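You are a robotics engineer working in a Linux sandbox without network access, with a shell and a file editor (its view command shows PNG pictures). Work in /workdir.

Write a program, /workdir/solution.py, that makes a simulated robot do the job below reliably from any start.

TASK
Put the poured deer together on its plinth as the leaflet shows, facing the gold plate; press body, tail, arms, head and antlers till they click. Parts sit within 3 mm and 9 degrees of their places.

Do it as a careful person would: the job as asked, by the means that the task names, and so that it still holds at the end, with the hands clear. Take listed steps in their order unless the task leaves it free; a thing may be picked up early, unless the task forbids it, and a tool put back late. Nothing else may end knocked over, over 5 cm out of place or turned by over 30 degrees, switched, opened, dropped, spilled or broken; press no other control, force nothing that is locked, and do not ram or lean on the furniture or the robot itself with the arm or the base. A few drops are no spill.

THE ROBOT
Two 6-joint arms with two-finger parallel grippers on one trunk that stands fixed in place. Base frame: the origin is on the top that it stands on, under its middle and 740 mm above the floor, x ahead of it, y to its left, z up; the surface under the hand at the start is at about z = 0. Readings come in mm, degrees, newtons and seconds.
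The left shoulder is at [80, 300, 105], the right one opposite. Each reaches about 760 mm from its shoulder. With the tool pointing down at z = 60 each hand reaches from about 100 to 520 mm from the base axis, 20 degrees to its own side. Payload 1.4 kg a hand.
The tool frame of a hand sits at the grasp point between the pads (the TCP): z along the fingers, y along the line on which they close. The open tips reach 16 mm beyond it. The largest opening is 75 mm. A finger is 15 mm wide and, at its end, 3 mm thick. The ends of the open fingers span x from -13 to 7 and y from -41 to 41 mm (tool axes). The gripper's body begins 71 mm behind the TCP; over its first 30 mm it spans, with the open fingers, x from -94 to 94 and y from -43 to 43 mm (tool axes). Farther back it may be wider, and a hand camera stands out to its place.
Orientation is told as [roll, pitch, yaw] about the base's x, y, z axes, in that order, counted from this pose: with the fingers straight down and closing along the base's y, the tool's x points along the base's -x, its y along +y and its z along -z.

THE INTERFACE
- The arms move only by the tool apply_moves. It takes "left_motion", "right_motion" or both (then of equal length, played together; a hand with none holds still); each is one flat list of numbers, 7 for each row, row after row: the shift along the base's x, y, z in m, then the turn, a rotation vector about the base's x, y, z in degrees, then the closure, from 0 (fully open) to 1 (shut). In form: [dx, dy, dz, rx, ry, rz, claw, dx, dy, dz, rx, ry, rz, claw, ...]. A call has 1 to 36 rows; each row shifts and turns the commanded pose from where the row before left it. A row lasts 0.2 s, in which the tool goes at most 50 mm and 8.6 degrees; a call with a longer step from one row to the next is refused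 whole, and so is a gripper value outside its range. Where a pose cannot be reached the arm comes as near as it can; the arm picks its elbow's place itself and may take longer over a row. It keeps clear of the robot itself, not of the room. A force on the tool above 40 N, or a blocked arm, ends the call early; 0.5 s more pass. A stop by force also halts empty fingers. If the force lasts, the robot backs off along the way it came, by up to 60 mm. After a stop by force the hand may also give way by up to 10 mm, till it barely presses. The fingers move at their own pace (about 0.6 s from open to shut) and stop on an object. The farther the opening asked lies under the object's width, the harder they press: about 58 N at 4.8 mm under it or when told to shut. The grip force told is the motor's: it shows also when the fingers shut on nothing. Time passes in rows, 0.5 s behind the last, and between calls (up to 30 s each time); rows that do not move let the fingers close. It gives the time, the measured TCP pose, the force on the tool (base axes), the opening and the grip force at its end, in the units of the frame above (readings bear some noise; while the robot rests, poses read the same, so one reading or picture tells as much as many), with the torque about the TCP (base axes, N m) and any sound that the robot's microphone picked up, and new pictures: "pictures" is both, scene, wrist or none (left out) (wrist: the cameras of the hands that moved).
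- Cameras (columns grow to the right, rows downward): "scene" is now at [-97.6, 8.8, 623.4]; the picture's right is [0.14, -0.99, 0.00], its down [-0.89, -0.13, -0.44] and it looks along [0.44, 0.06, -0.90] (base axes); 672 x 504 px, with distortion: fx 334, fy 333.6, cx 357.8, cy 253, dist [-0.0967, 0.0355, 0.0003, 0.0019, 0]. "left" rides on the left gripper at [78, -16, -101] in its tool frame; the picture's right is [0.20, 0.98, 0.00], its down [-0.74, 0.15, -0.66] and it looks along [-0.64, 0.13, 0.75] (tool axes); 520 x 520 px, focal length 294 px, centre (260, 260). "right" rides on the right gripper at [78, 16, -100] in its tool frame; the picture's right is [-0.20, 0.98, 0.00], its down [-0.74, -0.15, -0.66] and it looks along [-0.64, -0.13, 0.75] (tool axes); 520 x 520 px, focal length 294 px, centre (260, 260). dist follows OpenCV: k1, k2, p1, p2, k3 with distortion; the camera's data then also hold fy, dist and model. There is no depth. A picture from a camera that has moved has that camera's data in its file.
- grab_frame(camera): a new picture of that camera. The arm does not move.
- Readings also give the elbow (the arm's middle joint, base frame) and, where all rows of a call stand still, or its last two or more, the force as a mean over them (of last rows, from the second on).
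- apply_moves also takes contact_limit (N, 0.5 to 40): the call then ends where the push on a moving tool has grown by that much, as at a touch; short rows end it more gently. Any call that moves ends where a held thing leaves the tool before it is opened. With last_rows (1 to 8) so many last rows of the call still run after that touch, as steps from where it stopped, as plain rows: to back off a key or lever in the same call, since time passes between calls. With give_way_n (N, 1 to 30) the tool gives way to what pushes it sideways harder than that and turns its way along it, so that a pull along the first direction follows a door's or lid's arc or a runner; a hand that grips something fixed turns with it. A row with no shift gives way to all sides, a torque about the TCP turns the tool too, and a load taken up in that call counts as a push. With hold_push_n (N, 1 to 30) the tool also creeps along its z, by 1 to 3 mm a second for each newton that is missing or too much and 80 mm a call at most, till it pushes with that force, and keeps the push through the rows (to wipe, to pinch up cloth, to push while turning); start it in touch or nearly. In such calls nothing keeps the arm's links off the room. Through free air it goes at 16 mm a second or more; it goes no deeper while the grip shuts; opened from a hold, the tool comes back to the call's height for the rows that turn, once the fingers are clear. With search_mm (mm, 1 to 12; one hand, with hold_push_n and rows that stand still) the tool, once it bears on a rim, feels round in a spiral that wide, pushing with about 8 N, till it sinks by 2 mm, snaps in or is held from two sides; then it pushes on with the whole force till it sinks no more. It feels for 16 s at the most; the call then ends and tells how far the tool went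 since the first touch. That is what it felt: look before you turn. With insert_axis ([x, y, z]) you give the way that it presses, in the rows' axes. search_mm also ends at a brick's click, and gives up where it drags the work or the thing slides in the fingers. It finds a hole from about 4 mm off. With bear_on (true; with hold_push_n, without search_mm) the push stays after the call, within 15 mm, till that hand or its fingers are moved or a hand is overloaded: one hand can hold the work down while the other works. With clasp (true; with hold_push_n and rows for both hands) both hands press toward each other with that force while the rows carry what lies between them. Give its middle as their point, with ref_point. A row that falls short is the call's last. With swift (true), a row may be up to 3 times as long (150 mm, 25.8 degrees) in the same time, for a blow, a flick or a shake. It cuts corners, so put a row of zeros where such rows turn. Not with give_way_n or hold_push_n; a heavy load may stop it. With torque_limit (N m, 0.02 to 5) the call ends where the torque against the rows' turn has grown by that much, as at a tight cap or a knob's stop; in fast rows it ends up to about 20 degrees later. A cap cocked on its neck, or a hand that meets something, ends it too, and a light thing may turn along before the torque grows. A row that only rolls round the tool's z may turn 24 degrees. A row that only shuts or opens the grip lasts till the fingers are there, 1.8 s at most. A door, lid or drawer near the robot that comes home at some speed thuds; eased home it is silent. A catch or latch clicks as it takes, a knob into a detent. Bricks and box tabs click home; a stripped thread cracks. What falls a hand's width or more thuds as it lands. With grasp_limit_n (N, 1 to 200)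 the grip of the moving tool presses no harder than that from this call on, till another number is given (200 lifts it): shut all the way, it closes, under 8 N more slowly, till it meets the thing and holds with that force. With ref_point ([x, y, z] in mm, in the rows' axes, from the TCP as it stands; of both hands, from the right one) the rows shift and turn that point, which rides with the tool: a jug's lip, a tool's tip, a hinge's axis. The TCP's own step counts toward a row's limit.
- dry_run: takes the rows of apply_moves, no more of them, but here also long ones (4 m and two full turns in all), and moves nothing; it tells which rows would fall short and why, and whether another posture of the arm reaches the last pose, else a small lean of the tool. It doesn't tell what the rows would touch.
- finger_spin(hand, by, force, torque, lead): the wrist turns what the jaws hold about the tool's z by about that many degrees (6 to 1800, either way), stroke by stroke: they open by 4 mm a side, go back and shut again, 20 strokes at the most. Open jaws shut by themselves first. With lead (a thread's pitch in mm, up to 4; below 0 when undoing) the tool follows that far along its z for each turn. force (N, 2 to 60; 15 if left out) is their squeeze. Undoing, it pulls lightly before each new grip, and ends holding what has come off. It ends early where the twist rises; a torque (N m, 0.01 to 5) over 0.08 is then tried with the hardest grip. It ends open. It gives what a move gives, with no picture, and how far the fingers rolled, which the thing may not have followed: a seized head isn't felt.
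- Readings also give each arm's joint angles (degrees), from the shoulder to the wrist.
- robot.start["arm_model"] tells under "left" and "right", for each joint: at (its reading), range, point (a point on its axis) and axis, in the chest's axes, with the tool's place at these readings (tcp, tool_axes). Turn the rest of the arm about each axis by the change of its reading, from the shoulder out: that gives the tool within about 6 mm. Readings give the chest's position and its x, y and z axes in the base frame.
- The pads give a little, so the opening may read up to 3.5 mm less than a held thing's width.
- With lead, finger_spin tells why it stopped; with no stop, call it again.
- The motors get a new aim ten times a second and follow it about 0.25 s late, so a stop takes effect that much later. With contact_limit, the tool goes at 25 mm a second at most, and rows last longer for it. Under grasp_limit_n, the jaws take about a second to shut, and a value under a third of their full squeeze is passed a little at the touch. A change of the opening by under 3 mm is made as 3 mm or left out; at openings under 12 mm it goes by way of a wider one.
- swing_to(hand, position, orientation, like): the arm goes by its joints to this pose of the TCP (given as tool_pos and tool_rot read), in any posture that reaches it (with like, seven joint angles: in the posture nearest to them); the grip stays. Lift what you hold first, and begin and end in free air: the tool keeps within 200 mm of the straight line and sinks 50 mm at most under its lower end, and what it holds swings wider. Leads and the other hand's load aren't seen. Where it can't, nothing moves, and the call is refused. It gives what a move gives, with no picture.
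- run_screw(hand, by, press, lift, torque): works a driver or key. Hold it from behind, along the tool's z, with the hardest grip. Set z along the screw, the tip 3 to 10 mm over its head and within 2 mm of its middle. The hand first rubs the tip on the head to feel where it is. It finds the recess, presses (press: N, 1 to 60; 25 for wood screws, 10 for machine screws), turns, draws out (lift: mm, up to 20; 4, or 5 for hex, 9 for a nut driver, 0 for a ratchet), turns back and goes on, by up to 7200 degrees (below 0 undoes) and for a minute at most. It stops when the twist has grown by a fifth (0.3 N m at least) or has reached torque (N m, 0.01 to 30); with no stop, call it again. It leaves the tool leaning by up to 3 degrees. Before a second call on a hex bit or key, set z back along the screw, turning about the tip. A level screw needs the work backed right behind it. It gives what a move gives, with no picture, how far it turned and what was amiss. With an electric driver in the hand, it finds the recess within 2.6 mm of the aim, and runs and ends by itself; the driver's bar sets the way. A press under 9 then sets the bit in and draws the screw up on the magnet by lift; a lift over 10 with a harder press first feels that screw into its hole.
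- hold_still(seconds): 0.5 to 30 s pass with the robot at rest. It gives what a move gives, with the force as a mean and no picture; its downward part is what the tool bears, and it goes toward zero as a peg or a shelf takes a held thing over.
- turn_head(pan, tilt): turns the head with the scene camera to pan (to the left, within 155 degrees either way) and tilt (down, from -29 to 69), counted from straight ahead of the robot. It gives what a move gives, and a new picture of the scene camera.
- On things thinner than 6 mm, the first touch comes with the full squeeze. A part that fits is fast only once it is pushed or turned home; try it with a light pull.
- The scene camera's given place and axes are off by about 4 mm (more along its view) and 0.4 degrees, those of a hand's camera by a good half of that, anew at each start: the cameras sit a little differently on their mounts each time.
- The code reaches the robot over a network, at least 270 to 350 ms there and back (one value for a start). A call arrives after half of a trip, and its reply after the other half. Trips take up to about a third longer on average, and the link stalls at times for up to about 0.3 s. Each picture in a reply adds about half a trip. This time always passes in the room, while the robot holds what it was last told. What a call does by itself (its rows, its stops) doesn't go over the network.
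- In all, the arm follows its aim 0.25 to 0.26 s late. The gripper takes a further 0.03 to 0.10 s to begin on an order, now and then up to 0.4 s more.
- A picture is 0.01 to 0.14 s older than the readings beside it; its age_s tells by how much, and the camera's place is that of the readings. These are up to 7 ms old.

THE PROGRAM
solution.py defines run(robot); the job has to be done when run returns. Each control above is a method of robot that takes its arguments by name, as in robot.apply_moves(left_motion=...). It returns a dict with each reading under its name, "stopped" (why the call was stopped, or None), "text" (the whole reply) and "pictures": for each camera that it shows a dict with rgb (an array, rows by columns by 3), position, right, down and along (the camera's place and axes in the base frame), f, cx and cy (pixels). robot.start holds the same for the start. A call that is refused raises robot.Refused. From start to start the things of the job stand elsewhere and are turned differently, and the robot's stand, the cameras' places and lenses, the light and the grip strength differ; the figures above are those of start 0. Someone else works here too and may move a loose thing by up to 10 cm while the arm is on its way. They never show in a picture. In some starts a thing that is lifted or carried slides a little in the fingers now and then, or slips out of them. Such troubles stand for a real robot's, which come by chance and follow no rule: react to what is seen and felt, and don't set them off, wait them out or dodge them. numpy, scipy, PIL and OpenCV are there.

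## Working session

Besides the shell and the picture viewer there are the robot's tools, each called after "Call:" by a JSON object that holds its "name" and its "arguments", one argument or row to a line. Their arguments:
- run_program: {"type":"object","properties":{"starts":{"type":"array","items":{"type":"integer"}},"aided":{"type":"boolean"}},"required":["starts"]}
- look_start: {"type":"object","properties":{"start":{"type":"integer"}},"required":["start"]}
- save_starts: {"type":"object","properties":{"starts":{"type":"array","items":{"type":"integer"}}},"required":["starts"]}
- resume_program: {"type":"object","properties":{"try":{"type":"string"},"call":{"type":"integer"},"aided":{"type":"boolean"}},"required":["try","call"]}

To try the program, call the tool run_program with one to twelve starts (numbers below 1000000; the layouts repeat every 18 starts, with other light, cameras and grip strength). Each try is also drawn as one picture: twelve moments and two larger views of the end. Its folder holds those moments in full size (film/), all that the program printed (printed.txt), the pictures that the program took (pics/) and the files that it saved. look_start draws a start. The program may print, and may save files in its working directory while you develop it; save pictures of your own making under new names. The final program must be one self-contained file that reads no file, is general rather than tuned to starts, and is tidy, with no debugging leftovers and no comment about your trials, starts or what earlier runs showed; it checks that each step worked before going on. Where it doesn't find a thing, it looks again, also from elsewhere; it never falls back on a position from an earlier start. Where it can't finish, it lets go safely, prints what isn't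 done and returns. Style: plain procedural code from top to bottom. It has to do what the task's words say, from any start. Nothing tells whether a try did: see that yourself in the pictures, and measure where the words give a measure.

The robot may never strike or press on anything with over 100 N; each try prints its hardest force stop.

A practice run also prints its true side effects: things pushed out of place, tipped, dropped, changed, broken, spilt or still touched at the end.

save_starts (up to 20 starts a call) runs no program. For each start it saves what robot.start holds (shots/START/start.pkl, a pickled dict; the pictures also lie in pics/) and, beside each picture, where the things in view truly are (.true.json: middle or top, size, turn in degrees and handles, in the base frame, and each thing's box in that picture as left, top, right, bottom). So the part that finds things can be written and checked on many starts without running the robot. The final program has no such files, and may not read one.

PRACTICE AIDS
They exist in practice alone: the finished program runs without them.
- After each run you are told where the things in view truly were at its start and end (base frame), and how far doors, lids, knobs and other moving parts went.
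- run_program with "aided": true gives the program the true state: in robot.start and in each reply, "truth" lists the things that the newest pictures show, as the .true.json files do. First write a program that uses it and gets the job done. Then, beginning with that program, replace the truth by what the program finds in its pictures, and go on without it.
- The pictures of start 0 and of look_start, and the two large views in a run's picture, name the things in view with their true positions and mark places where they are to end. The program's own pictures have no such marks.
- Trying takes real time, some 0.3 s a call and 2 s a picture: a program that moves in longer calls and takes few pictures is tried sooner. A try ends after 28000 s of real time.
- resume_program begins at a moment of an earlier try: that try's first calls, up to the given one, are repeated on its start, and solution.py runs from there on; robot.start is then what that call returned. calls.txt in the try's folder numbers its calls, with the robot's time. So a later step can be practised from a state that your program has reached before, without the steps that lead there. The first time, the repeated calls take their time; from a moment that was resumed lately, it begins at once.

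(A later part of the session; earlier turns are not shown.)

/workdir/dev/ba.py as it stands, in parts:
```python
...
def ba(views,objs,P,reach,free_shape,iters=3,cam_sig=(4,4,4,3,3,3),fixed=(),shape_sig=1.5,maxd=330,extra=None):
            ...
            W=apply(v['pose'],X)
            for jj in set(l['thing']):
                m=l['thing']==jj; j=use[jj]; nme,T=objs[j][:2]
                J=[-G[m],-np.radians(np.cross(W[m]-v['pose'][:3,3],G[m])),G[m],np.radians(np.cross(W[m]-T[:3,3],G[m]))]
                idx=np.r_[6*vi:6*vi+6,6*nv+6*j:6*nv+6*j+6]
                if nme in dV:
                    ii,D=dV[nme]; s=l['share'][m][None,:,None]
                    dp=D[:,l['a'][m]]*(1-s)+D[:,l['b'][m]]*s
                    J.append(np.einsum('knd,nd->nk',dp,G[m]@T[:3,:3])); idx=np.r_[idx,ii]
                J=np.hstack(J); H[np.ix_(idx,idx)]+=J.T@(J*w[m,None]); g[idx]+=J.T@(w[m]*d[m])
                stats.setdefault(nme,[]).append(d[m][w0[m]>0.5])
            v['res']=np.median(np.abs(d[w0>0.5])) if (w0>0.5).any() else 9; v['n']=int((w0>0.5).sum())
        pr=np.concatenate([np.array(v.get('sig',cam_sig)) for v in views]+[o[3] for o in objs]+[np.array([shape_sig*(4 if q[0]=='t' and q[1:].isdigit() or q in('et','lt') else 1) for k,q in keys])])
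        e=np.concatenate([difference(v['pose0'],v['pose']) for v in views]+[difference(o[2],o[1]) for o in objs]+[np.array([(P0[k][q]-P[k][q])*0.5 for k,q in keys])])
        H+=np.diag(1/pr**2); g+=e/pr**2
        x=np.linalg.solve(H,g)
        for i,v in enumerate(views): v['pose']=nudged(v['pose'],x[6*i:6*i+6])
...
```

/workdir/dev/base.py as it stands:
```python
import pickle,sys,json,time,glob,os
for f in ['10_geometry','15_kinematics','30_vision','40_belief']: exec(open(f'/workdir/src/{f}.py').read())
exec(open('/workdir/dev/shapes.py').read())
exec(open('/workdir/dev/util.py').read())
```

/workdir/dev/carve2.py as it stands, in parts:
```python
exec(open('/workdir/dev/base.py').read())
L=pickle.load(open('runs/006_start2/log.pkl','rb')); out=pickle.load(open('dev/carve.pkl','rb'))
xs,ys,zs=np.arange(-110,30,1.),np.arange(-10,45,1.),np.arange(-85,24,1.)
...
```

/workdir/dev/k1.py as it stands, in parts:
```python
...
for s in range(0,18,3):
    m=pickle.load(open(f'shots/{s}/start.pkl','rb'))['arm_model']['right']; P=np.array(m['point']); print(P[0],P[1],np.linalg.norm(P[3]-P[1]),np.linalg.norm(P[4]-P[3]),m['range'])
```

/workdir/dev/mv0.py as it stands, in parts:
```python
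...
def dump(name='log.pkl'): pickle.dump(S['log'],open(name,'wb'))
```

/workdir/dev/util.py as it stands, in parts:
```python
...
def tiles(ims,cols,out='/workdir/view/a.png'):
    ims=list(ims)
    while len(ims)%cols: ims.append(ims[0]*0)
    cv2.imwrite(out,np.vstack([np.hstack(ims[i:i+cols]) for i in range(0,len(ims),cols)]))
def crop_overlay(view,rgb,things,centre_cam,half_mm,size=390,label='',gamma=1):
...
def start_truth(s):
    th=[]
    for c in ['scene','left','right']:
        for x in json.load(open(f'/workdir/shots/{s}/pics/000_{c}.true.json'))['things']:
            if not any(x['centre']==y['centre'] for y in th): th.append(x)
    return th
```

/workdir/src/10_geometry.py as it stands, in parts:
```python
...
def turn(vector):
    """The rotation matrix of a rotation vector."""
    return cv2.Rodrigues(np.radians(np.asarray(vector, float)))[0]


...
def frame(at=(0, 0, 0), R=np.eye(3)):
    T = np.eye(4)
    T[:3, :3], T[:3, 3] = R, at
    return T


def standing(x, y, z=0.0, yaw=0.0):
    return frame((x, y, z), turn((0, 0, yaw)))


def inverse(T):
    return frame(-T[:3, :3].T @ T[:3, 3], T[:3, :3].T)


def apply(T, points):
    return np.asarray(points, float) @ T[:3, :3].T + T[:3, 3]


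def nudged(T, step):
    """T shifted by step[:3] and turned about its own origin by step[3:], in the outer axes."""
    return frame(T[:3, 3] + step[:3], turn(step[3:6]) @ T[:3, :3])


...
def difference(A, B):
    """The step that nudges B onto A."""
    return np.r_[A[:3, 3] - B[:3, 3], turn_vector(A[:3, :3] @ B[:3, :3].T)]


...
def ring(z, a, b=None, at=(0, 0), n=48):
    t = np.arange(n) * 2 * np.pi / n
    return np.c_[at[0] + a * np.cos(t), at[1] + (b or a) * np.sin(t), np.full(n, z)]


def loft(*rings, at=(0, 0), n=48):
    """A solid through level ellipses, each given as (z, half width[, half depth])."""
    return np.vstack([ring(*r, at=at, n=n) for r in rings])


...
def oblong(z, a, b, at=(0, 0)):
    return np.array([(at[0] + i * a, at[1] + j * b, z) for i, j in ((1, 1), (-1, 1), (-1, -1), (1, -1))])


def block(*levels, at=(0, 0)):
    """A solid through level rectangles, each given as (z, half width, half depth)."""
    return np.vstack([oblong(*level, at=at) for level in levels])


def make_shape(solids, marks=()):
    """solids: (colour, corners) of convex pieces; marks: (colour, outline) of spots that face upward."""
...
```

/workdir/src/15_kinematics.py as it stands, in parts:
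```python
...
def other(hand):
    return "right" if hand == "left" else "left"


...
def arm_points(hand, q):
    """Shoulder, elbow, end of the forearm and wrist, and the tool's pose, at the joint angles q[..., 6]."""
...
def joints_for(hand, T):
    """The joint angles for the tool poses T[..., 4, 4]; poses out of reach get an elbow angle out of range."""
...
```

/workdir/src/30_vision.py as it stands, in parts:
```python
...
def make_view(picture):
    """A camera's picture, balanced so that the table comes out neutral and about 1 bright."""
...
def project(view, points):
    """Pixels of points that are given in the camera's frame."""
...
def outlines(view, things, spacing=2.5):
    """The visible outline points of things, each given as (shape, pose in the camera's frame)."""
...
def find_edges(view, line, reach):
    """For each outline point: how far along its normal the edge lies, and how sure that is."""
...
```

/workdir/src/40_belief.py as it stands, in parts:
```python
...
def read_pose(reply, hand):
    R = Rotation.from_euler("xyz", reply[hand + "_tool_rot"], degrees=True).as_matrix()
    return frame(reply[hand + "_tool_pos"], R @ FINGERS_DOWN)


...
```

View /workdir/view/g_arm.png

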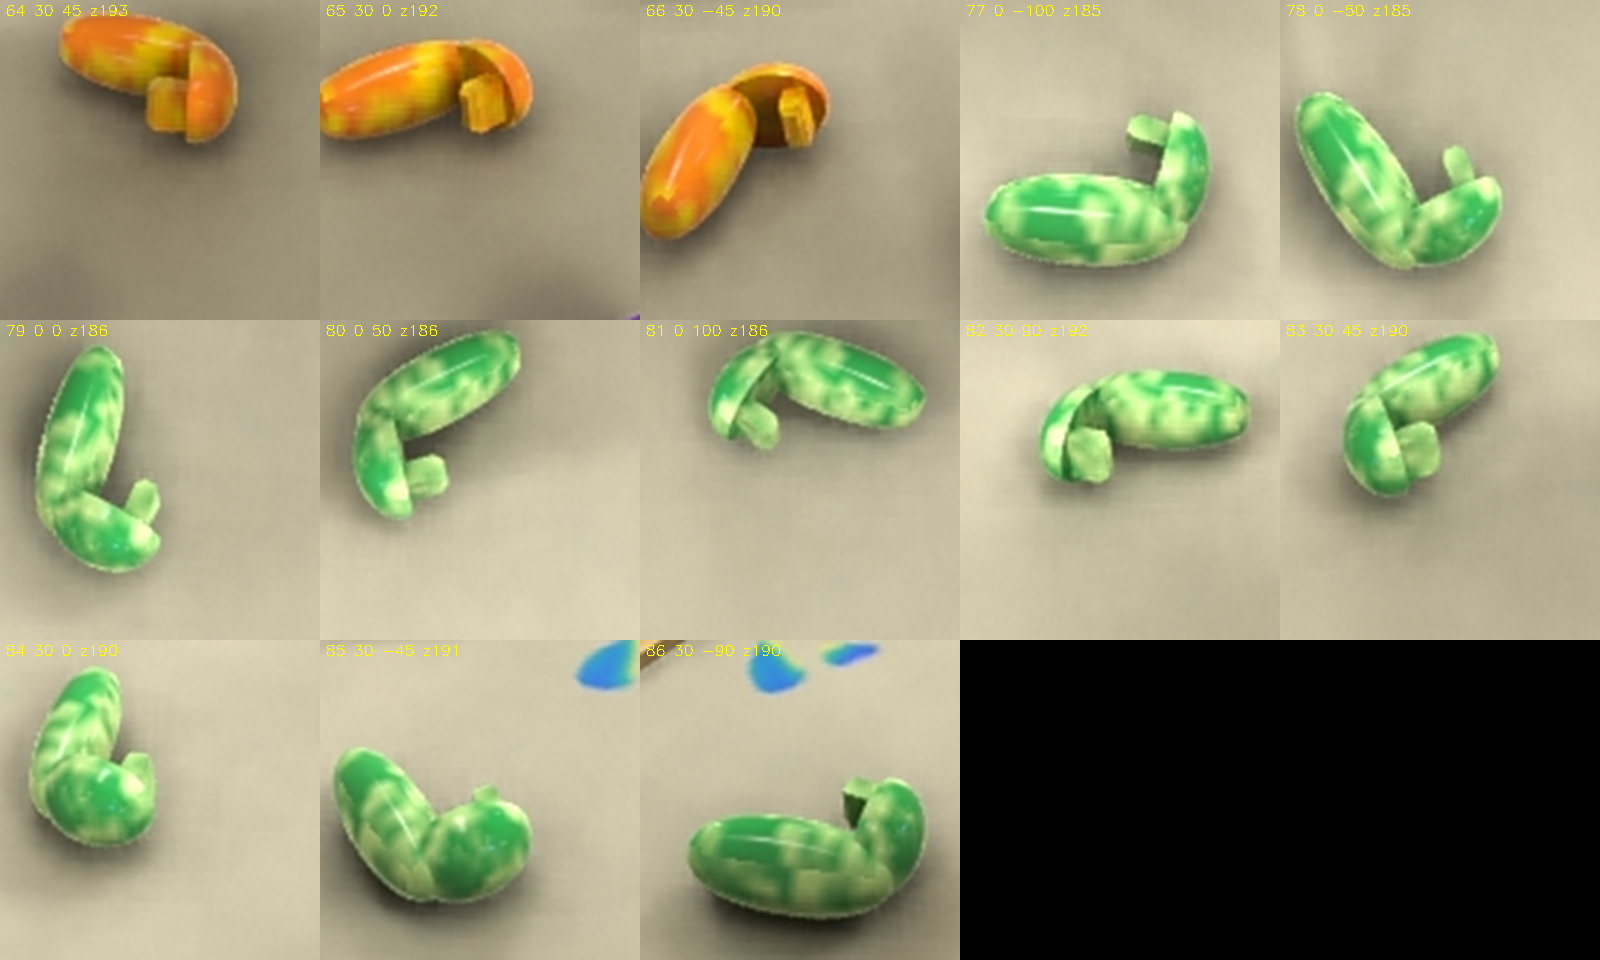

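View /workdir/runs/004_start12/film.png

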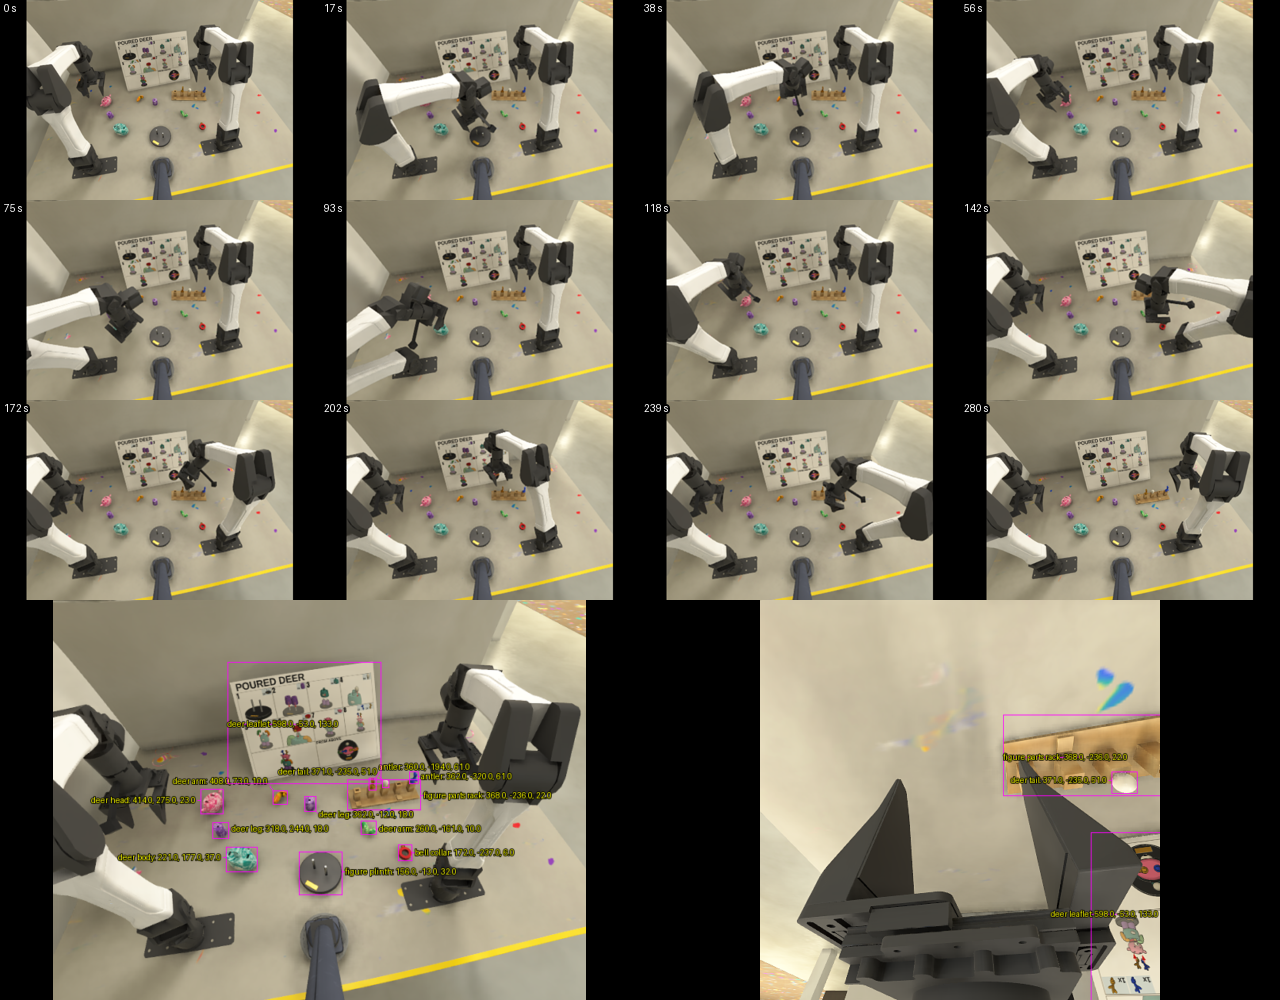

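```bash
cd /workdir && cat > /tmp/l.py <<'E'
exec(open('/workdir/dev/base.py').read())
L=pickle.load(open('runs/006_start2/log.pkl','rb'))
ims=[]
for i,(t,r) in enumerate(L): print(i,t,r['left_grip_width'],r['right_grip_width'])
def g(rgb): return (255*(rgb/255.)**0.55).astype(np.uint8)[:,:,::-1]
s=pickle.load(open('shots/3/start.pkl','rb'))
ims=[g(s['pictures']['left']['rgb'])[220:],g(L[7][1]['pictures']['left']['rgb'])[220:],g(s['pictures']['right']['rgb'])[220:],g(L[9][1]['pictures']['left']['rgb'])[220:]]
tiles([cv2.resize(i,None,fx=1.6,fy=1.6,interpolation=cv2.INTER_CUBIC) for i in ims],2)
E
python /tmp/l.py | head -40
```

```text
0 start 75.0 75.0
1 ('cal',) 75.0 75.0
2 ('cal',) 75.0 75.0
3 ('cal',) 75.0 75.0
4 ('cal',) 75.0 75.0
5 ('left', -90, 10, 0) 75.0 75.0
6 ('left', -135, 10, 0) 75.0 75.0
7 ('left', -135, 10, 1) 0.0 75.0
8 ('left', -90, 10, 1) 0.0 75.0
9 ('left', -45, 10, 0.5) 38.0 75.0
10 ('left', 0, 10, 0) 75.0 75.0
11 ('left', 0, 10, 1) 0.0 75.0
12 ('left', 45, 5, 0) 75.0 75.0
13 ('left', 60, 0, 0.7) 22.2 75.0
14 ('left', 0, 0, 0) 74.7 75.0
15 ('left', -90, 60, 0) 74.7 75.0
16 ('left', -90, 75, 0) 74.7 75.0
17 ('left', -90, 75, 1) 0.0 75.0
18 ('left', -45, 60, 0.3) 52.6 75.0
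19 ('left', -20, 60, 0) 74.7 75.0
20 ('cal',) 74.7 75.0
21 ('cal',) 74.7 75.0
22 ('cal',) 74.7 75.0
23 ('cal',) 74.7 75.0
24 ('right', -90, 10, 0) 74.7 75.0
25 ('right', -135, 10, 0) 74.7 75.0
26 ('right', -135, 10, 1) 74.7 0.0
27 ('right', -90, 10, 1) 74.7 0.0
28 ('right', -45, 10, 0.5) 74.7 38.0
29 ('right', 0, 10, 0) 74.7 75.0
30 ('right', 0, 10, 1) 74.7 0.0
31 ('right', 45, 5, 0) 74.7 74.7
32 ('right', 60, 0, 0.7) 74.7 22.8
33 ('right', 0, 0, 0) 74.7 75.0
34 ('right', -90, 60, 0) 74.7 75.0
35 ('right', -90, 75, 0) 74.7 75.0
36 ('right', -90, 75, 1) 74.7 0.0
37 ('right', -45, 60, 0.3) 74.7 52.4
38 ('right', -20, 60, 0) 74.7 75.0
```

View /workdir/view/a.png

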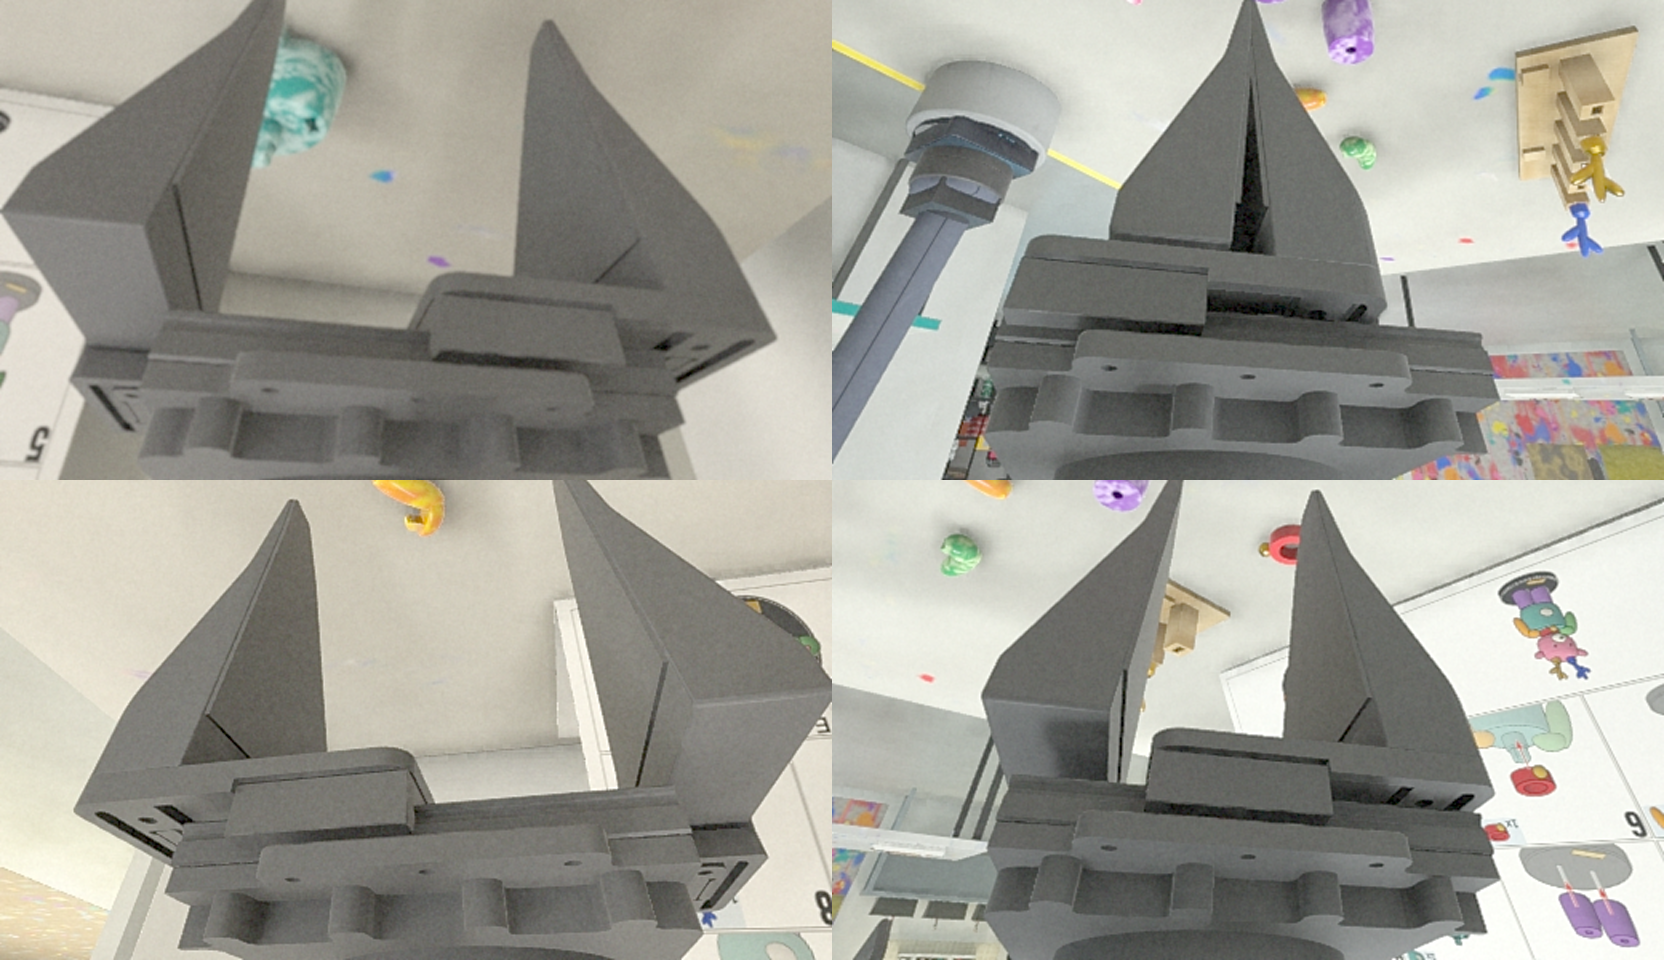

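```bash
cd /workdir && cat > dev/fing.py <<'E'
exec(open('/workdir/dev/base.py').read())
ZS=[16,14.5,11,6,0,-10,-25,-38,-50]
# z, front x, back x, inner y, outer y at front, outer y at back
F0=np.array([[16,1.5,-3.5,0,2,2],[14.5,3,-7,0,2.5,2.5],[11,4,-12,0,3.3,3.3],[6,4.5,-17,0,4.2,4.2],[0,5.5,-23,0,6,6],[-10,7,-33,0.3,9.5,9.5],[-25,9,-48,1,15,15],[-38,11.5,-64,2,20,20],[-50,13,-88,2.5,24,24]],float)
def lev(l,s): z,f,b,i,of,ob=l; return np.array([[f,s*i,z],[f,s*of,z],[b,s*ob,z],[b,s*i,z]])
def fsolids(F,s): return [('black',np.vstack([lev(F[k],s),lev(F[k+1],s)])) for k in range(len(F)-1)]
def fcorn(F,s): return np.vstack([c for _,c in fsolids(F,s)])
BODY=make_shape([(None,block((-55,62,50),(-100,62,50),at=(-44,0)))])
views=[]  # view, group index, nominal camera pose in tool frame, width
groups=[]
for s in range(18):
    st=pickle.load(open(f'shots/{s}/start.pkl','rb'))
    for h in HANDS:
        v=make_view(st['pictures'][h]); M=inverse(read_pose(st,h))@v['pose']
        groups.append([M,M.copy(),np.array([2.2]*3+[.3]*3)]); views.append((v,len(groups)-1,st[h+'_grip_width'],True))
L=pickle.load(open('runs/006_start2/log.pkl','rb')); out=pickle.load(open('dev/carve.pkl','rb'))
for (tag,r),(_,c) in zip(L,out):
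    if tag[0] not in HANDS: continue
    h=tag[0]; o=other(h)
    views.append((make_view(r['pictures'][h]),4+HANDS.index(h),r[h+'_grip_width'],True))
    M=inverse(c[h][0]@inverse(c[h][1]))@c[o][0]
    groups.append([M,M.copy(),np.array([3]*3+[.5]*3)]); views.append((make_view(r['pictures'][o]),len(groups)-1,r[h+'_grip_width'],False))
F=F0.copy(); free=[(i,j) for i in range(len(F)) for j in range(6) if not (j==0 and i>0) and not (j==3 and i<4)]
for it,reach in enumerate((12,12,9,9,6,6,4,4,3,3,2,2,2)):
    sh={s:make_shape(fsolids(F,s)) for s in (-1,1)}
    D={}
    for s in (-1,1):
        d=[]
        for i,j in free:
            G=F.copy(); G[i,j]+=.01; d.append((fcorn(G,s)-sh[s]['corners'])/.01)
        D[s]=np.array(d)
    N=6*len(groups)+len(free); H=np.zeros((N,N)); g=np.zeros(N); res={True:[],False:[]}
    for v,gi,w,own in views:
        M=groups[gi][0]; B=inverse(M)
        l=outlines(v,[(sh[s],B@frame((0,s*w/2,0))) for s in (-1,1)]+[(BODY,B)],2.5)
        if l is None: continue
        d,wt=find_edges(v,l,reach); W=apply(M,l['point']); wt=wt*(W[:,2]>-42)
        res[own].append(d[wt>.5]); wt=wt/(1+(d/max(.6,reach/4))**2)*(1 if own else 3)
        X=l['point']; f=v['focal'][0]; n=l['normal']
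        G=np.c_[n*f/X[:,2:],-(n*X[:,:2]).sum(1)*f/X[:,2]**2]@M[:3,:3].T
        for jj,s in enumerate((-1,1)):
            m=l['thing']==jj; shr=l['share'][m][None,:,None]
            dp=D[s][:,l['a'][m]]*(1-shr)+D[s][:,l['b'][m]]*shr
            J=np.hstack([-G[m],-np.radians(np.cross(W[m]-M[:3,3],G[m])),np.einsum('knd,nd->nk',dp,G[m])]); idx=np.r_[6*gi:6*gi+6,6*len(groups):N]
            H[np.ix_(idx,idx)]+=J.T@(J*wt[m,None])*.2; g[idx]+=J.T@(wt[m]*d[m])*.2
    pr=np.r_[np.concatenate([x[2] for x in groups]),[(.3 if j==0 else 1.5 if j!=2 else 3)*(.1 if it<2 else 1) for i,j in free]]
    e=np.r_[np.concatenate([difference(x[1],x[0]) for x in groups]),[F0[k]-F[k] for k in free]]
    x=np.linalg.solve(H+np.diag(1/pr**2),g+e/pr**2)
    for i,G in enumerate(groups): G[0]=nudged(G[0],x[6*i:6*i+6])
    for k,dx in zip(free,x[6*len(groups):]): F[k]+=dx
    print(reach,[(len(np.concatenate(r)),np.median(np.abs(np.concatenate(r))).round(2)) for r in res.values()])
print(F)
E_=np.array([difference(G[0],G[1]) for G in groups[:36]]); print(E_[::2].mean(0),E_[1::2].mean(0),E_.std(0)); print(E_[:8])
print(np.array([G[0][:3,3] for G in groups[:36:2]]).mean(0),np.array([G[1][:3,3] for G in groups[:36:2]]).std(0))
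pickle.dump(F,open('dev/fing.pkl','wb'))
ims=[]
for k in (0,1,7,40,41,43,45,47,49,55,57,59):
    v,gi,w,own=views[k]; B=inverse(groups[gi][0])
    ims.append(crop_overlay(v,np.clip(v['rgb']*170,0,255).astype(np.uint8),[(sh[s],B@frame((0,s*w/2,0))) for s in (-1,1)]+[(BODY,B)],apply(B,(-10,0,-15)),60,label=str(k),gamma=.6))
tiles(ims,4)
E
time python dev/fing.py
```

```text
12 [(10046, np.float64(3.99)), (3248, np.float64(2.0))]
12 [(11893, np.float64(1.32)), (3280, np.float64(0.66))]
9 [(12480, np.float64(0.68)), (3308, np.float64(0.44))]
9 [(12724, np.float64(0.43)), (3239, np.float64(0.25))]
6 [(12933, np.float64(0.31)), (3331, np.float64(0.22))]
6 [(12896, np.float64(0.24)), (3318, np.float64(0.23))]
4 [(12775, np.float64(0.23)), (3319, np.float64(0.26))]
4 [(12705, np.float64(0.24)), (3298, np.float64(0.25))]
3 [(12536, np.float64(0.25)), (3259, np.float64(0.25))]
3 [(12379, np.float64(0.24)), (3239, np.float64(0.24))]
2 [(11569, np.float64(0.21)), (3122, np.float64(0.22))]
2 [(11531, np.float64(0.2)), (3131, np.float64(0.22))]
2 [(11537, np.float64(0.2)), (3122, np.float64(0.2))]
[[ 15.5    0.34  -0.76   0.     1.97   1.22]
 [ 14.5    4.65  -4.43   0.     2.89   2.58]
 [ 11.     5.25  -8.18   0.     3.34   3.59]
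 [  6.     5.17 -12.65   0.     4.23   4.44]
 [  0.     5.29 -17.69  -0.07   5.31   5.69]
 [-10.     4.93 -26.91   0.6    7.     7.13]
 [-25.     5.78 -40.58   1.66  12.    12.86]
 [-38.     5.44 -53.08   2.44  17.94  18.78]
 [-50.     7.36 -82.57   3.16  20.98  22.66]]
[-0.64  0.62 -0.87 -0.01 -0.07 -0.05] [ 0.31 -0.25 -1.56 -0.05 -0.05  0.08] [1.89 1.49 1.35 0.1  0.05 0.1 ]
[[-1.46  1.83  0.18 -0.18 -0.08  0.  ]
 [-0.47  0.37 -0.62  0.02 -0.04  0.03]
 [-0.99  1.02  0.06  0.02 -0.12 -0.07]
 [ 4.52 -3.34 -3.09  0.06 -0.02  0.2 ]
 [ 2.99  0.42 -3.14 -0.05 -0.04 -0.04]
 [-0.96  1.74 -3.39 -0.43  0.01  0.31]
 [-1.03  1.43  0.63  0.12 -0.06 -0.14]
 [ 0.61 -1.8  -0.77  0.03 -0.07  0.12]]
[  77.57  -15.64 -101.6 ] [0.71 0.79 0.19]
real	0m13.271s
user	0m12.468s
sys	0m0.815s
```

View /workdir/view/a.png

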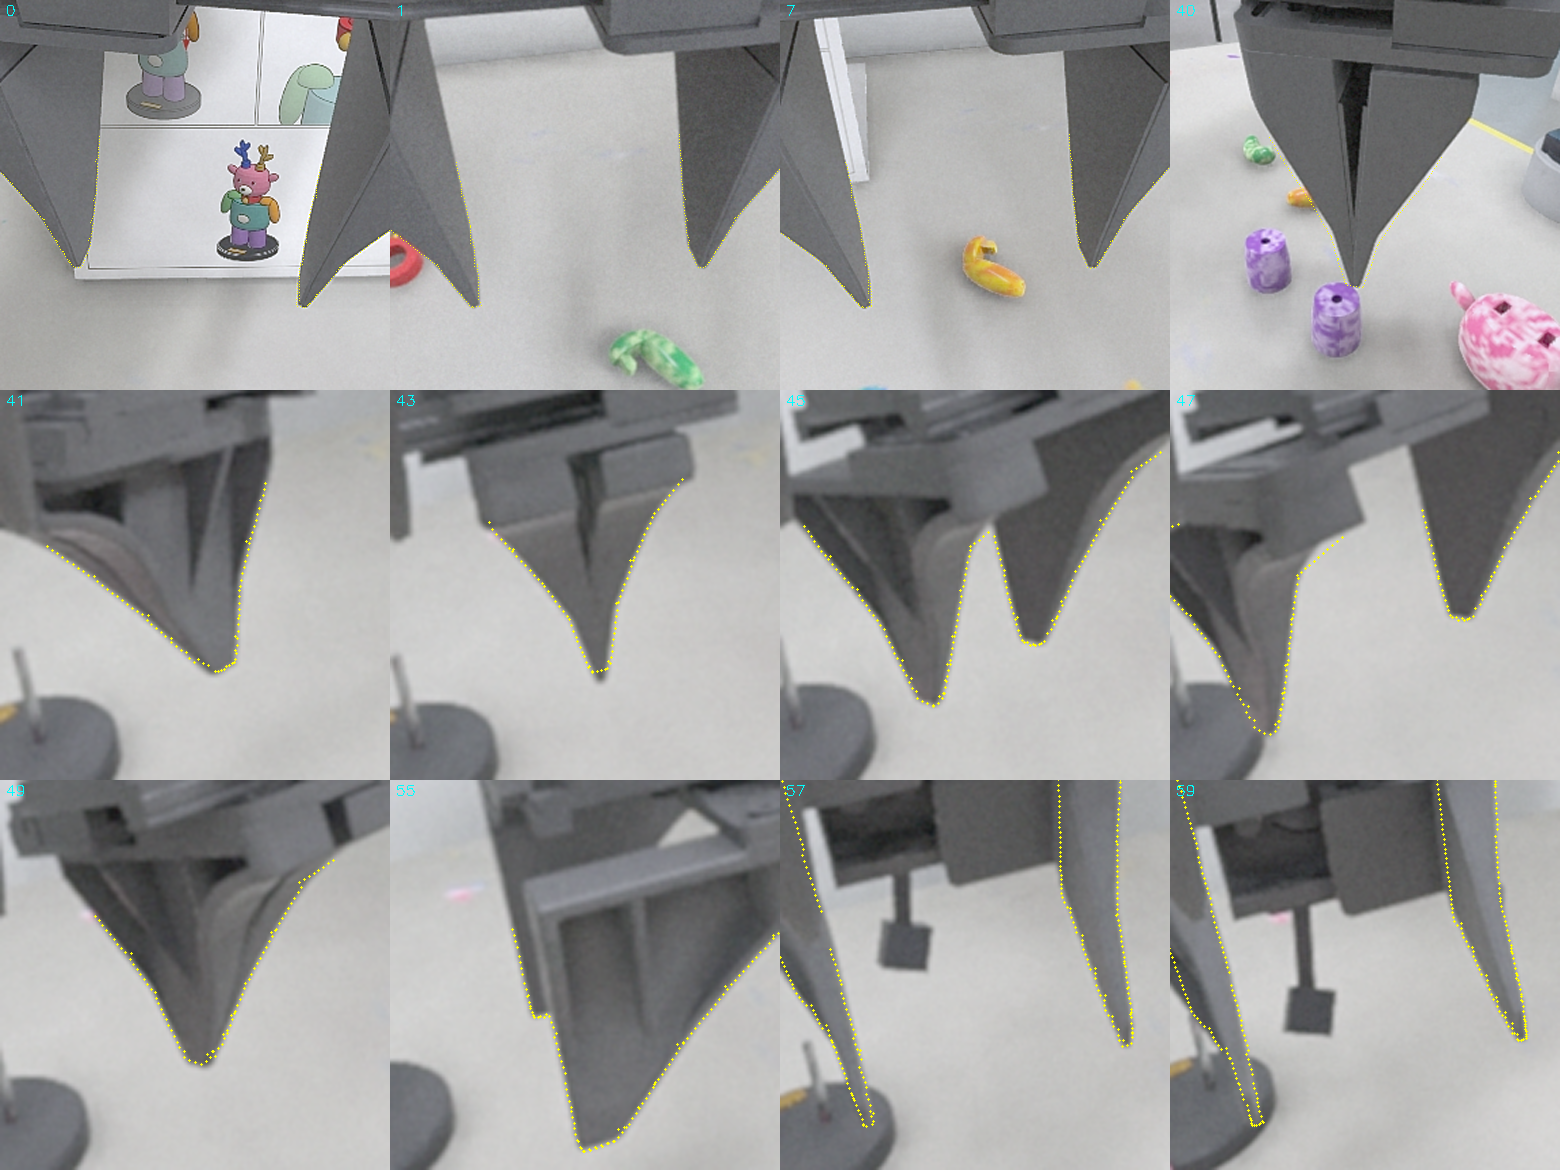

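```bash
cd /workdir && cat > /tmp/l.py <<'E'
exec(open('/workdir/dev/base.py').read())
ims=[]
for s in (1,7,9,11,15,16):
    st=pickle.load(open(f'shots/{s}/start.pkl','rb')); v=make_view(st['pictures']['scene']); im=st['pictures']['scene']['rgb'][:,:,::-1].copy(); B=inverse(v['pose'])
    for x in range(-100,901,100):
        for y in range(-900,901,100):
            p=project(v,apply(B,np.array([x,y,0.]))); cv2.circle(im,tuple(np.round(p).astype(int).tolist()),2,(0,0,255) if x==600 or abs(y)==600 else (255,0,0),-1)
    t=[t for t in start_truth(s) if 'leaflet' in t['name']][0]
    T=standing(*t['centre'][:2],0,t['yaw']); c=project(v,apply(B@T,np.array([[-210,-96.5,0],[210,-96.5,0],[210,0,265],[-210,0,265]])))
    cv2.polylines(im,[np.round(c).astype(np.int32)],True,(0,255,0),1)
    ims.append(im); print(s,st['head pan, tilt'],v['pose'][:3,3],st['chest position'])
tiles(ims,3)
E
python /tmp/l.py
```

```text
1 [-5.2, 61.3] [-94.5  -5.9 625.9] [0.2, -0.1, 104.9]
7 [12.3, 58.9] [-93.   14.6 628.8] [-0.0, -0.0, 105.0]
9 [-7.5, 53.0] [-85.8  -9.8 636.2] [-0.1, 0.2, 105.1]
11 [27.4, 55.2] [-95.5  33.4 633.4] [-0.1, -0.1, 104.9]
15 [-18.6, 58.8] [-95.  -21.9 628.9] [-0.0, 0.0, 105.0]
16 [5.7, 56.1] [-88.6   7.1 632.3] [-0.2, -0.1, 105.0]
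```

View /workdir/view/a.png

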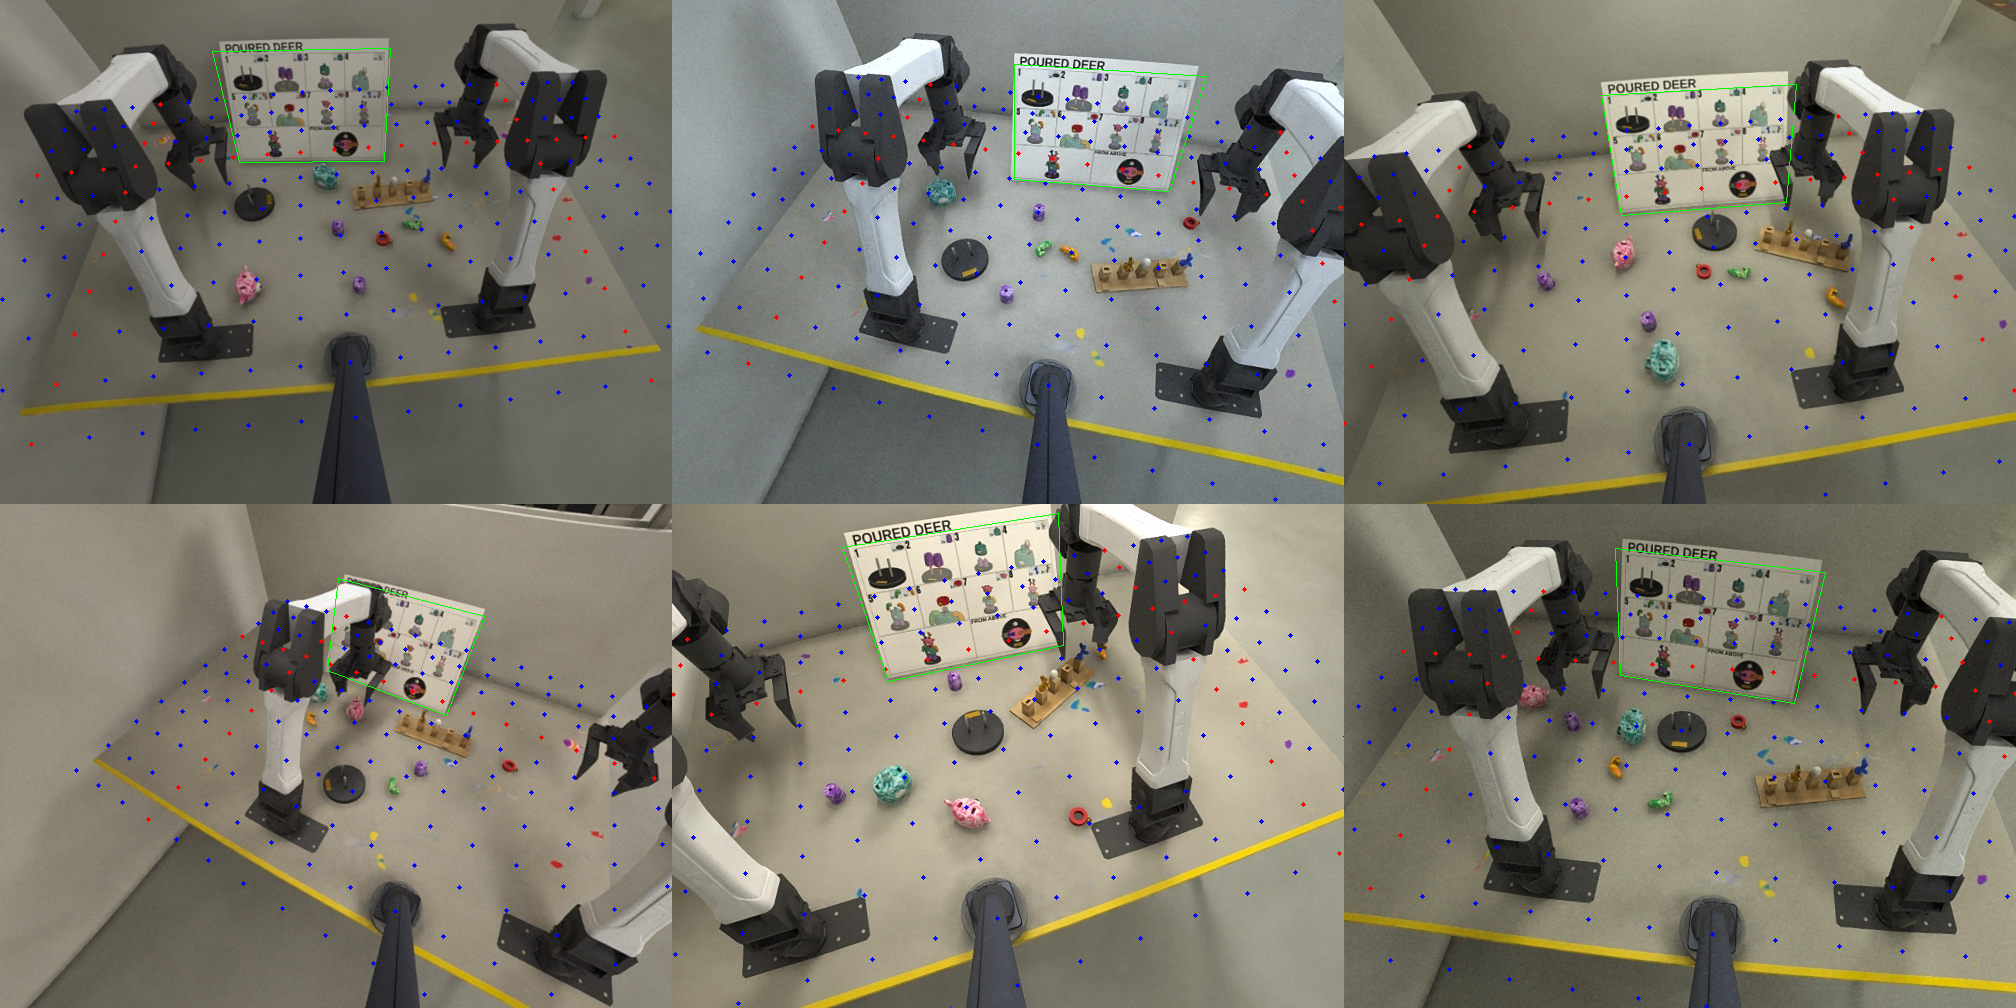

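```bash
cd /workdir && cat > src/20_shapes.py <<'E'
# ---------------------------------------------------------------- the deer kit
# In each part's frame z is up, the deer's front is toward -y, and the face it sits on is at z = 0.

PEG = block((0, 2.5, 5), (-7, 2.5, 5), (-9, 1.5, 4))
BOTH = (-1, 1)
POSTS = (-84, -42, 0, 42, 84)


def plinth_shape():
    pins = [("steel", loft((13.6, 3), (62.2, 3), (64, 1.4), at=(17 * s, 0), n=16)) for s in BOTH]
    return make_shape([("black", loft((0, 53), (11.5, 53), (13.6, 50.9), n=96)), *pins],
                      [("gold", oblong(14.1, 16, 5.4, (0, -40.6)))])


def leg_shape():
    return make_shape([("purple", loft((0, 13.9), (2.1, 15.5), (21.2, 14.8), (36, 13.05)))], [("hole", ring(36, 3.3, n=16))])


def body_shape():
    trunk = loft((0, 30.8, 21.6), (7.1, 35.25, 24.7), (16.2, 36, 25.3), (33.4, 34.7, 24.3), (49, 32, 22.3))
    key = block((60.5, 6.1, 3.85), (71, 6.1, 3.85), (73, 4.4, 2.15))
    return make_shape(
        [("teal", trunk), ("teal", loft((49, 9.1), (60.5, 9.1), n=24)), ("teal", key),
         ("teal", block((4.7, 8.9, 6), (15.85, 8.9, 6), at=(0, 30))), (None, egg((0, -23, 22), (13, 3, 11)))],
        [("hole", oblong(49, 2.65, 5.2, (24 * s, 0))) for s in BOTH] + [("hole", oblong(15.85, 5.1, 2.7, (0, 30)))])


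def head_shape():
    skull = loft((0, 18.2, 11.2), (4.8, 26.2, 18.4), (13.1, 31.3, 21.9), (27.35, 31.95, 22.3), (40.6, 28.2, 19.7), (46, 23.1, 16))
    ears = [("pink", egg((36.8 * s, 2, 34.5), (10.9, 4.5, 5.5), (0, -27 * s, 0))) for s in BOTH]
    eyes = [("hole", egg((13.2 * s, -20, 29.7), (2.3, 1.3, 3.1))) for s in BOTH]
    face = [("white", egg((0, -20.75, 15.7), (12, 9.3, 8.7))), ("hole", egg((0, -29.5, 18.9), (3.8, 1.7, 2.9)))]
    return make_shape([("pink", skull), *ears, *eyes, *face], [("hole", oblong(46, 2.65, 5.15, (13 * s, 0))) for s in BOTH])


def collar_shape():
    return make_shape([("red", loft((0, 15.8), (12, 15.8))), ("gold", egg((0, -19.6, 6.2), (5.2,) * 3))])


def tail_shape():
    return make_shape([("white", egg((0, 0, 9.5), (9.1, 8.1, 13.1), lowest=-46)), (None, PEG @ turn((0, 0, 90)).T)])


def arm_shape(colour):
    shoulder = egg((6.3, 0, 0), (13.1, 9.85, 11), lowest=0)
    limb = egg((20.6, 0, -12.5), (8.8, 9.4, 22.3), (0, -14.8, 0))
    return make_shape([(colour, solid) for solid in (shoulder, limb, PEG)])


def antler_shape(colour):
    tines = [egg((x, 0, z), (4.1, 4.1, length), (0, lean, 0))
             for x, z, length, lean in ((5.2, 25.3, 19.4, 14.1), (12.7, 23.3, 10.7, 61.4), (1.1, 33.9, 8.3, -34.5))]
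    return make_shape([(colour, solid) for solid in (loft((0, 7), (8, 7), (11, 4.35), n=24), *tines, PEG)])


def rack_shape():
    posts = [("wood", block((6, 9, 9), (44, 9, 9), at=(x, 0))) for x in POSTS]
    return make_shape([("wood", block((0, 105, 35), (6, 105, 35))), *posts])


def leaflet_shape():
    board = np.array([(210 * s, y, z) for s in BOTH for y, z in ((-96, 0), (55, 265), (62, 260), (-86, 0))], float)
    return make_shape([("white", board)])


SHAPES = {
    "plinth": plinth_shape(), "rack": rack_shape(), "leaflet": leaflet_shape(),
    "first leg": leg_shape(), "second leg": leg_shape(), "body": body_shape(), "tail": tail_shape(),
    "orange arm": arm_shape("orange"), "green arm": arm_shape("green"), "collar": collar_shape(), "head": head_shape(),
    "gold antler": antler_shape("gold"), "blue antler": antler_shape("blue"),
}

# The leaflet's steps in their order: each part and its place in the plinth's frame.
PLACES = {
    "first leg": standing(-17, 0, 13.6), "second leg": standing(17, 0, 13.6), "body": standing(0, 0, 49.6),
    "tail": standing(0, 30, 65.5), "orange arm": standing(24, 0, 98.6), "green arm": standing(-24, 0, 98.6, 180),
    "collar": standing(0, 0, 98.6), "head": standing(0, 0, 110.6),
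    "gold antler": standing(13, 0, 156.6), "blue antler": standing(-13, 0, 156.6, 180),
}

# ---------------------------------------------------------------- the gripper

# Cuts across a finger, in the tool's frame: z, front x, back x, and inner and outer y counted from the pad.
FINGER_CUTS = np.array([
    (16.2, 2.0, -2.0, 0, 1.7), (15.2, 4.65, -4.4, 0, 2.75), (6.7, 5.2, -12.65, 0, 4.3), (-9.3, 4.95, -26.9, 0.55, 7.05),
    (-24.3, 5.8, -40.6, 1.65, 12.2), (-37.3, 5.45, -53.1, 2.45, 18.1), (-49.3, 7.4, -82.6, 3.15, 22), (-64, 8, -94, 3.15, 25)])


def finger_shape(side):
    cuts = [[(x, side * y, z) for x in (front, back) for y in (inner, outer)] for z, front, back, inner, outer in FINGER_CUTS]
    return make_shape([("black", np.array(a + b)) for a, b in zip(cuts, cuts[1:])])


def finger_balls():
    balls = []
    for z in (14.8, 11, 6.5, 1.5, -4, -10, -17, -25, -34, -45, -56):
        front, back, inner, outer = (np.interp(-z, -FINGER_CUTS[:, 0], column) for column in FINGER_CUTS.T[1:])
        radius = (outer - inner) / 2
        for x in np.linspace(front - radius, back + radius, min(6, int((front - back) / 4.5) + 1)):
            balls.append((x, inner + radius, z, radius))
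    return np.array(balls)


FINGERS = {side: finger_shape(side) for side in BOTH}
PALM = make_shape([(None, block((-54, 52, 46), (-100, 52, 46), at=(-44, 0)))])
FINGER_BALLS = finger_balls()


def hand_balls(hand, width):
    """Balls (x, y, z, radius) that fill the gripper and its camera, in the tool's frame."""
    fingers = [(FINGER_BALLS + (0, width / 2, 0, 0)) * (1, side, 1, 1) for side in BOTH]
    palm = [(x, y, -70, 16) for x in (-82, -56, -30, -5) for y in (-33, -11, 11, 33)]
    camera = [(x, -SIDE[hand] * (x + 44) / 7.6, -112, 9) for x in (15, 35, 55)] + [(83, -SIDE[hand] * 17, -107, 17)]
    return np.vstack([*fingers, palm, camera, [(-44, 0, z, 42) for z in (-105, -135, -166)]])
E
cat > dev/base.py <<'E'
import pickle,sys,json,time,glob,os
for f in sorted(glob.glob('/workdir/src/*.py')): exec(compile(open(f).read(),f,'exec'))
exec(open('/workdir/dev/util.py').read())
np.set_printoptions(precision=2, suppress=True, linewidth=180)
E
cat > /tmp/l.py <<'E'
exec(open('/workdir/dev/base.py').read())
L=pickle.load(open('runs/006_start2/log.pkl','rb')); out=pickle.load(open('dev/carve.pkl','rb'))
def links(hand,q):
    P,T=arm_points(hand,q); b=[]
    for a,c,r0,r1,n in ((P[0],P[1],45,48,6),(P[1],P[2],50,40,6)):
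        for t in np.linspace(0,1,n): b.append((*(a+(c-a)*t),r0+(r1-r0)*t))
    return np.array(b),T
ims=[]
def circ(im,v,B,balls):
    for b in balls:
        c=apply(B,b[:3])
        if c[2]>20: cv2.circle(im,tuple(np.round(project(v,c)).astype(int).tolist()),int(b[3]*v['focal'][0]/c[2]),(0,255,255),1)
for i in (5,6,10,12,14,19):
    tag,r=L[i]; h=tag[0]; o=other(h); c=out[i][1]; v=make_view(r['pictures'][o]); im=(255*(r['pictures'][o]['rgb'][:,:,::-1]/255)**.6).astype(np.uint8)
    T=inverse(c[o][0])@c[h][0]@inverse(c[h][1]); circ(im,v,T,hand_balls(h,c[h][2])[-23:])
    circ(im,v,inverse(c[o][0]),links(h,joints_for(h,c[h][0]@inverse(c[h][1])))[0])
    ims.append(im[::-1,::-1].copy())
for s in (1,9):
    st=pickle.load(open(f'shots/{s}/start.pkl','rb')); v=make_view(st['pictures']['scene']); im=st['pictures']['scene']['rgb'][:,:,::-1].copy(); B=inverse(v['pose'])
    for h in HANDS:
        b,T=links(h,joints_for(h,read_pose(st,h))); circ(im,v,B,b); circ(im,v,B@T,hand_balls(h,75)[-23:])
    ims.append(cv2.copyMakeBorder(im[:,:520] if s==1 else im[:,-520:],0,16,0,0,0))
print(len(hand_balls('left',75)))
tiles(ims,4)
E
python /tmp/l.py
```

```text
139
```

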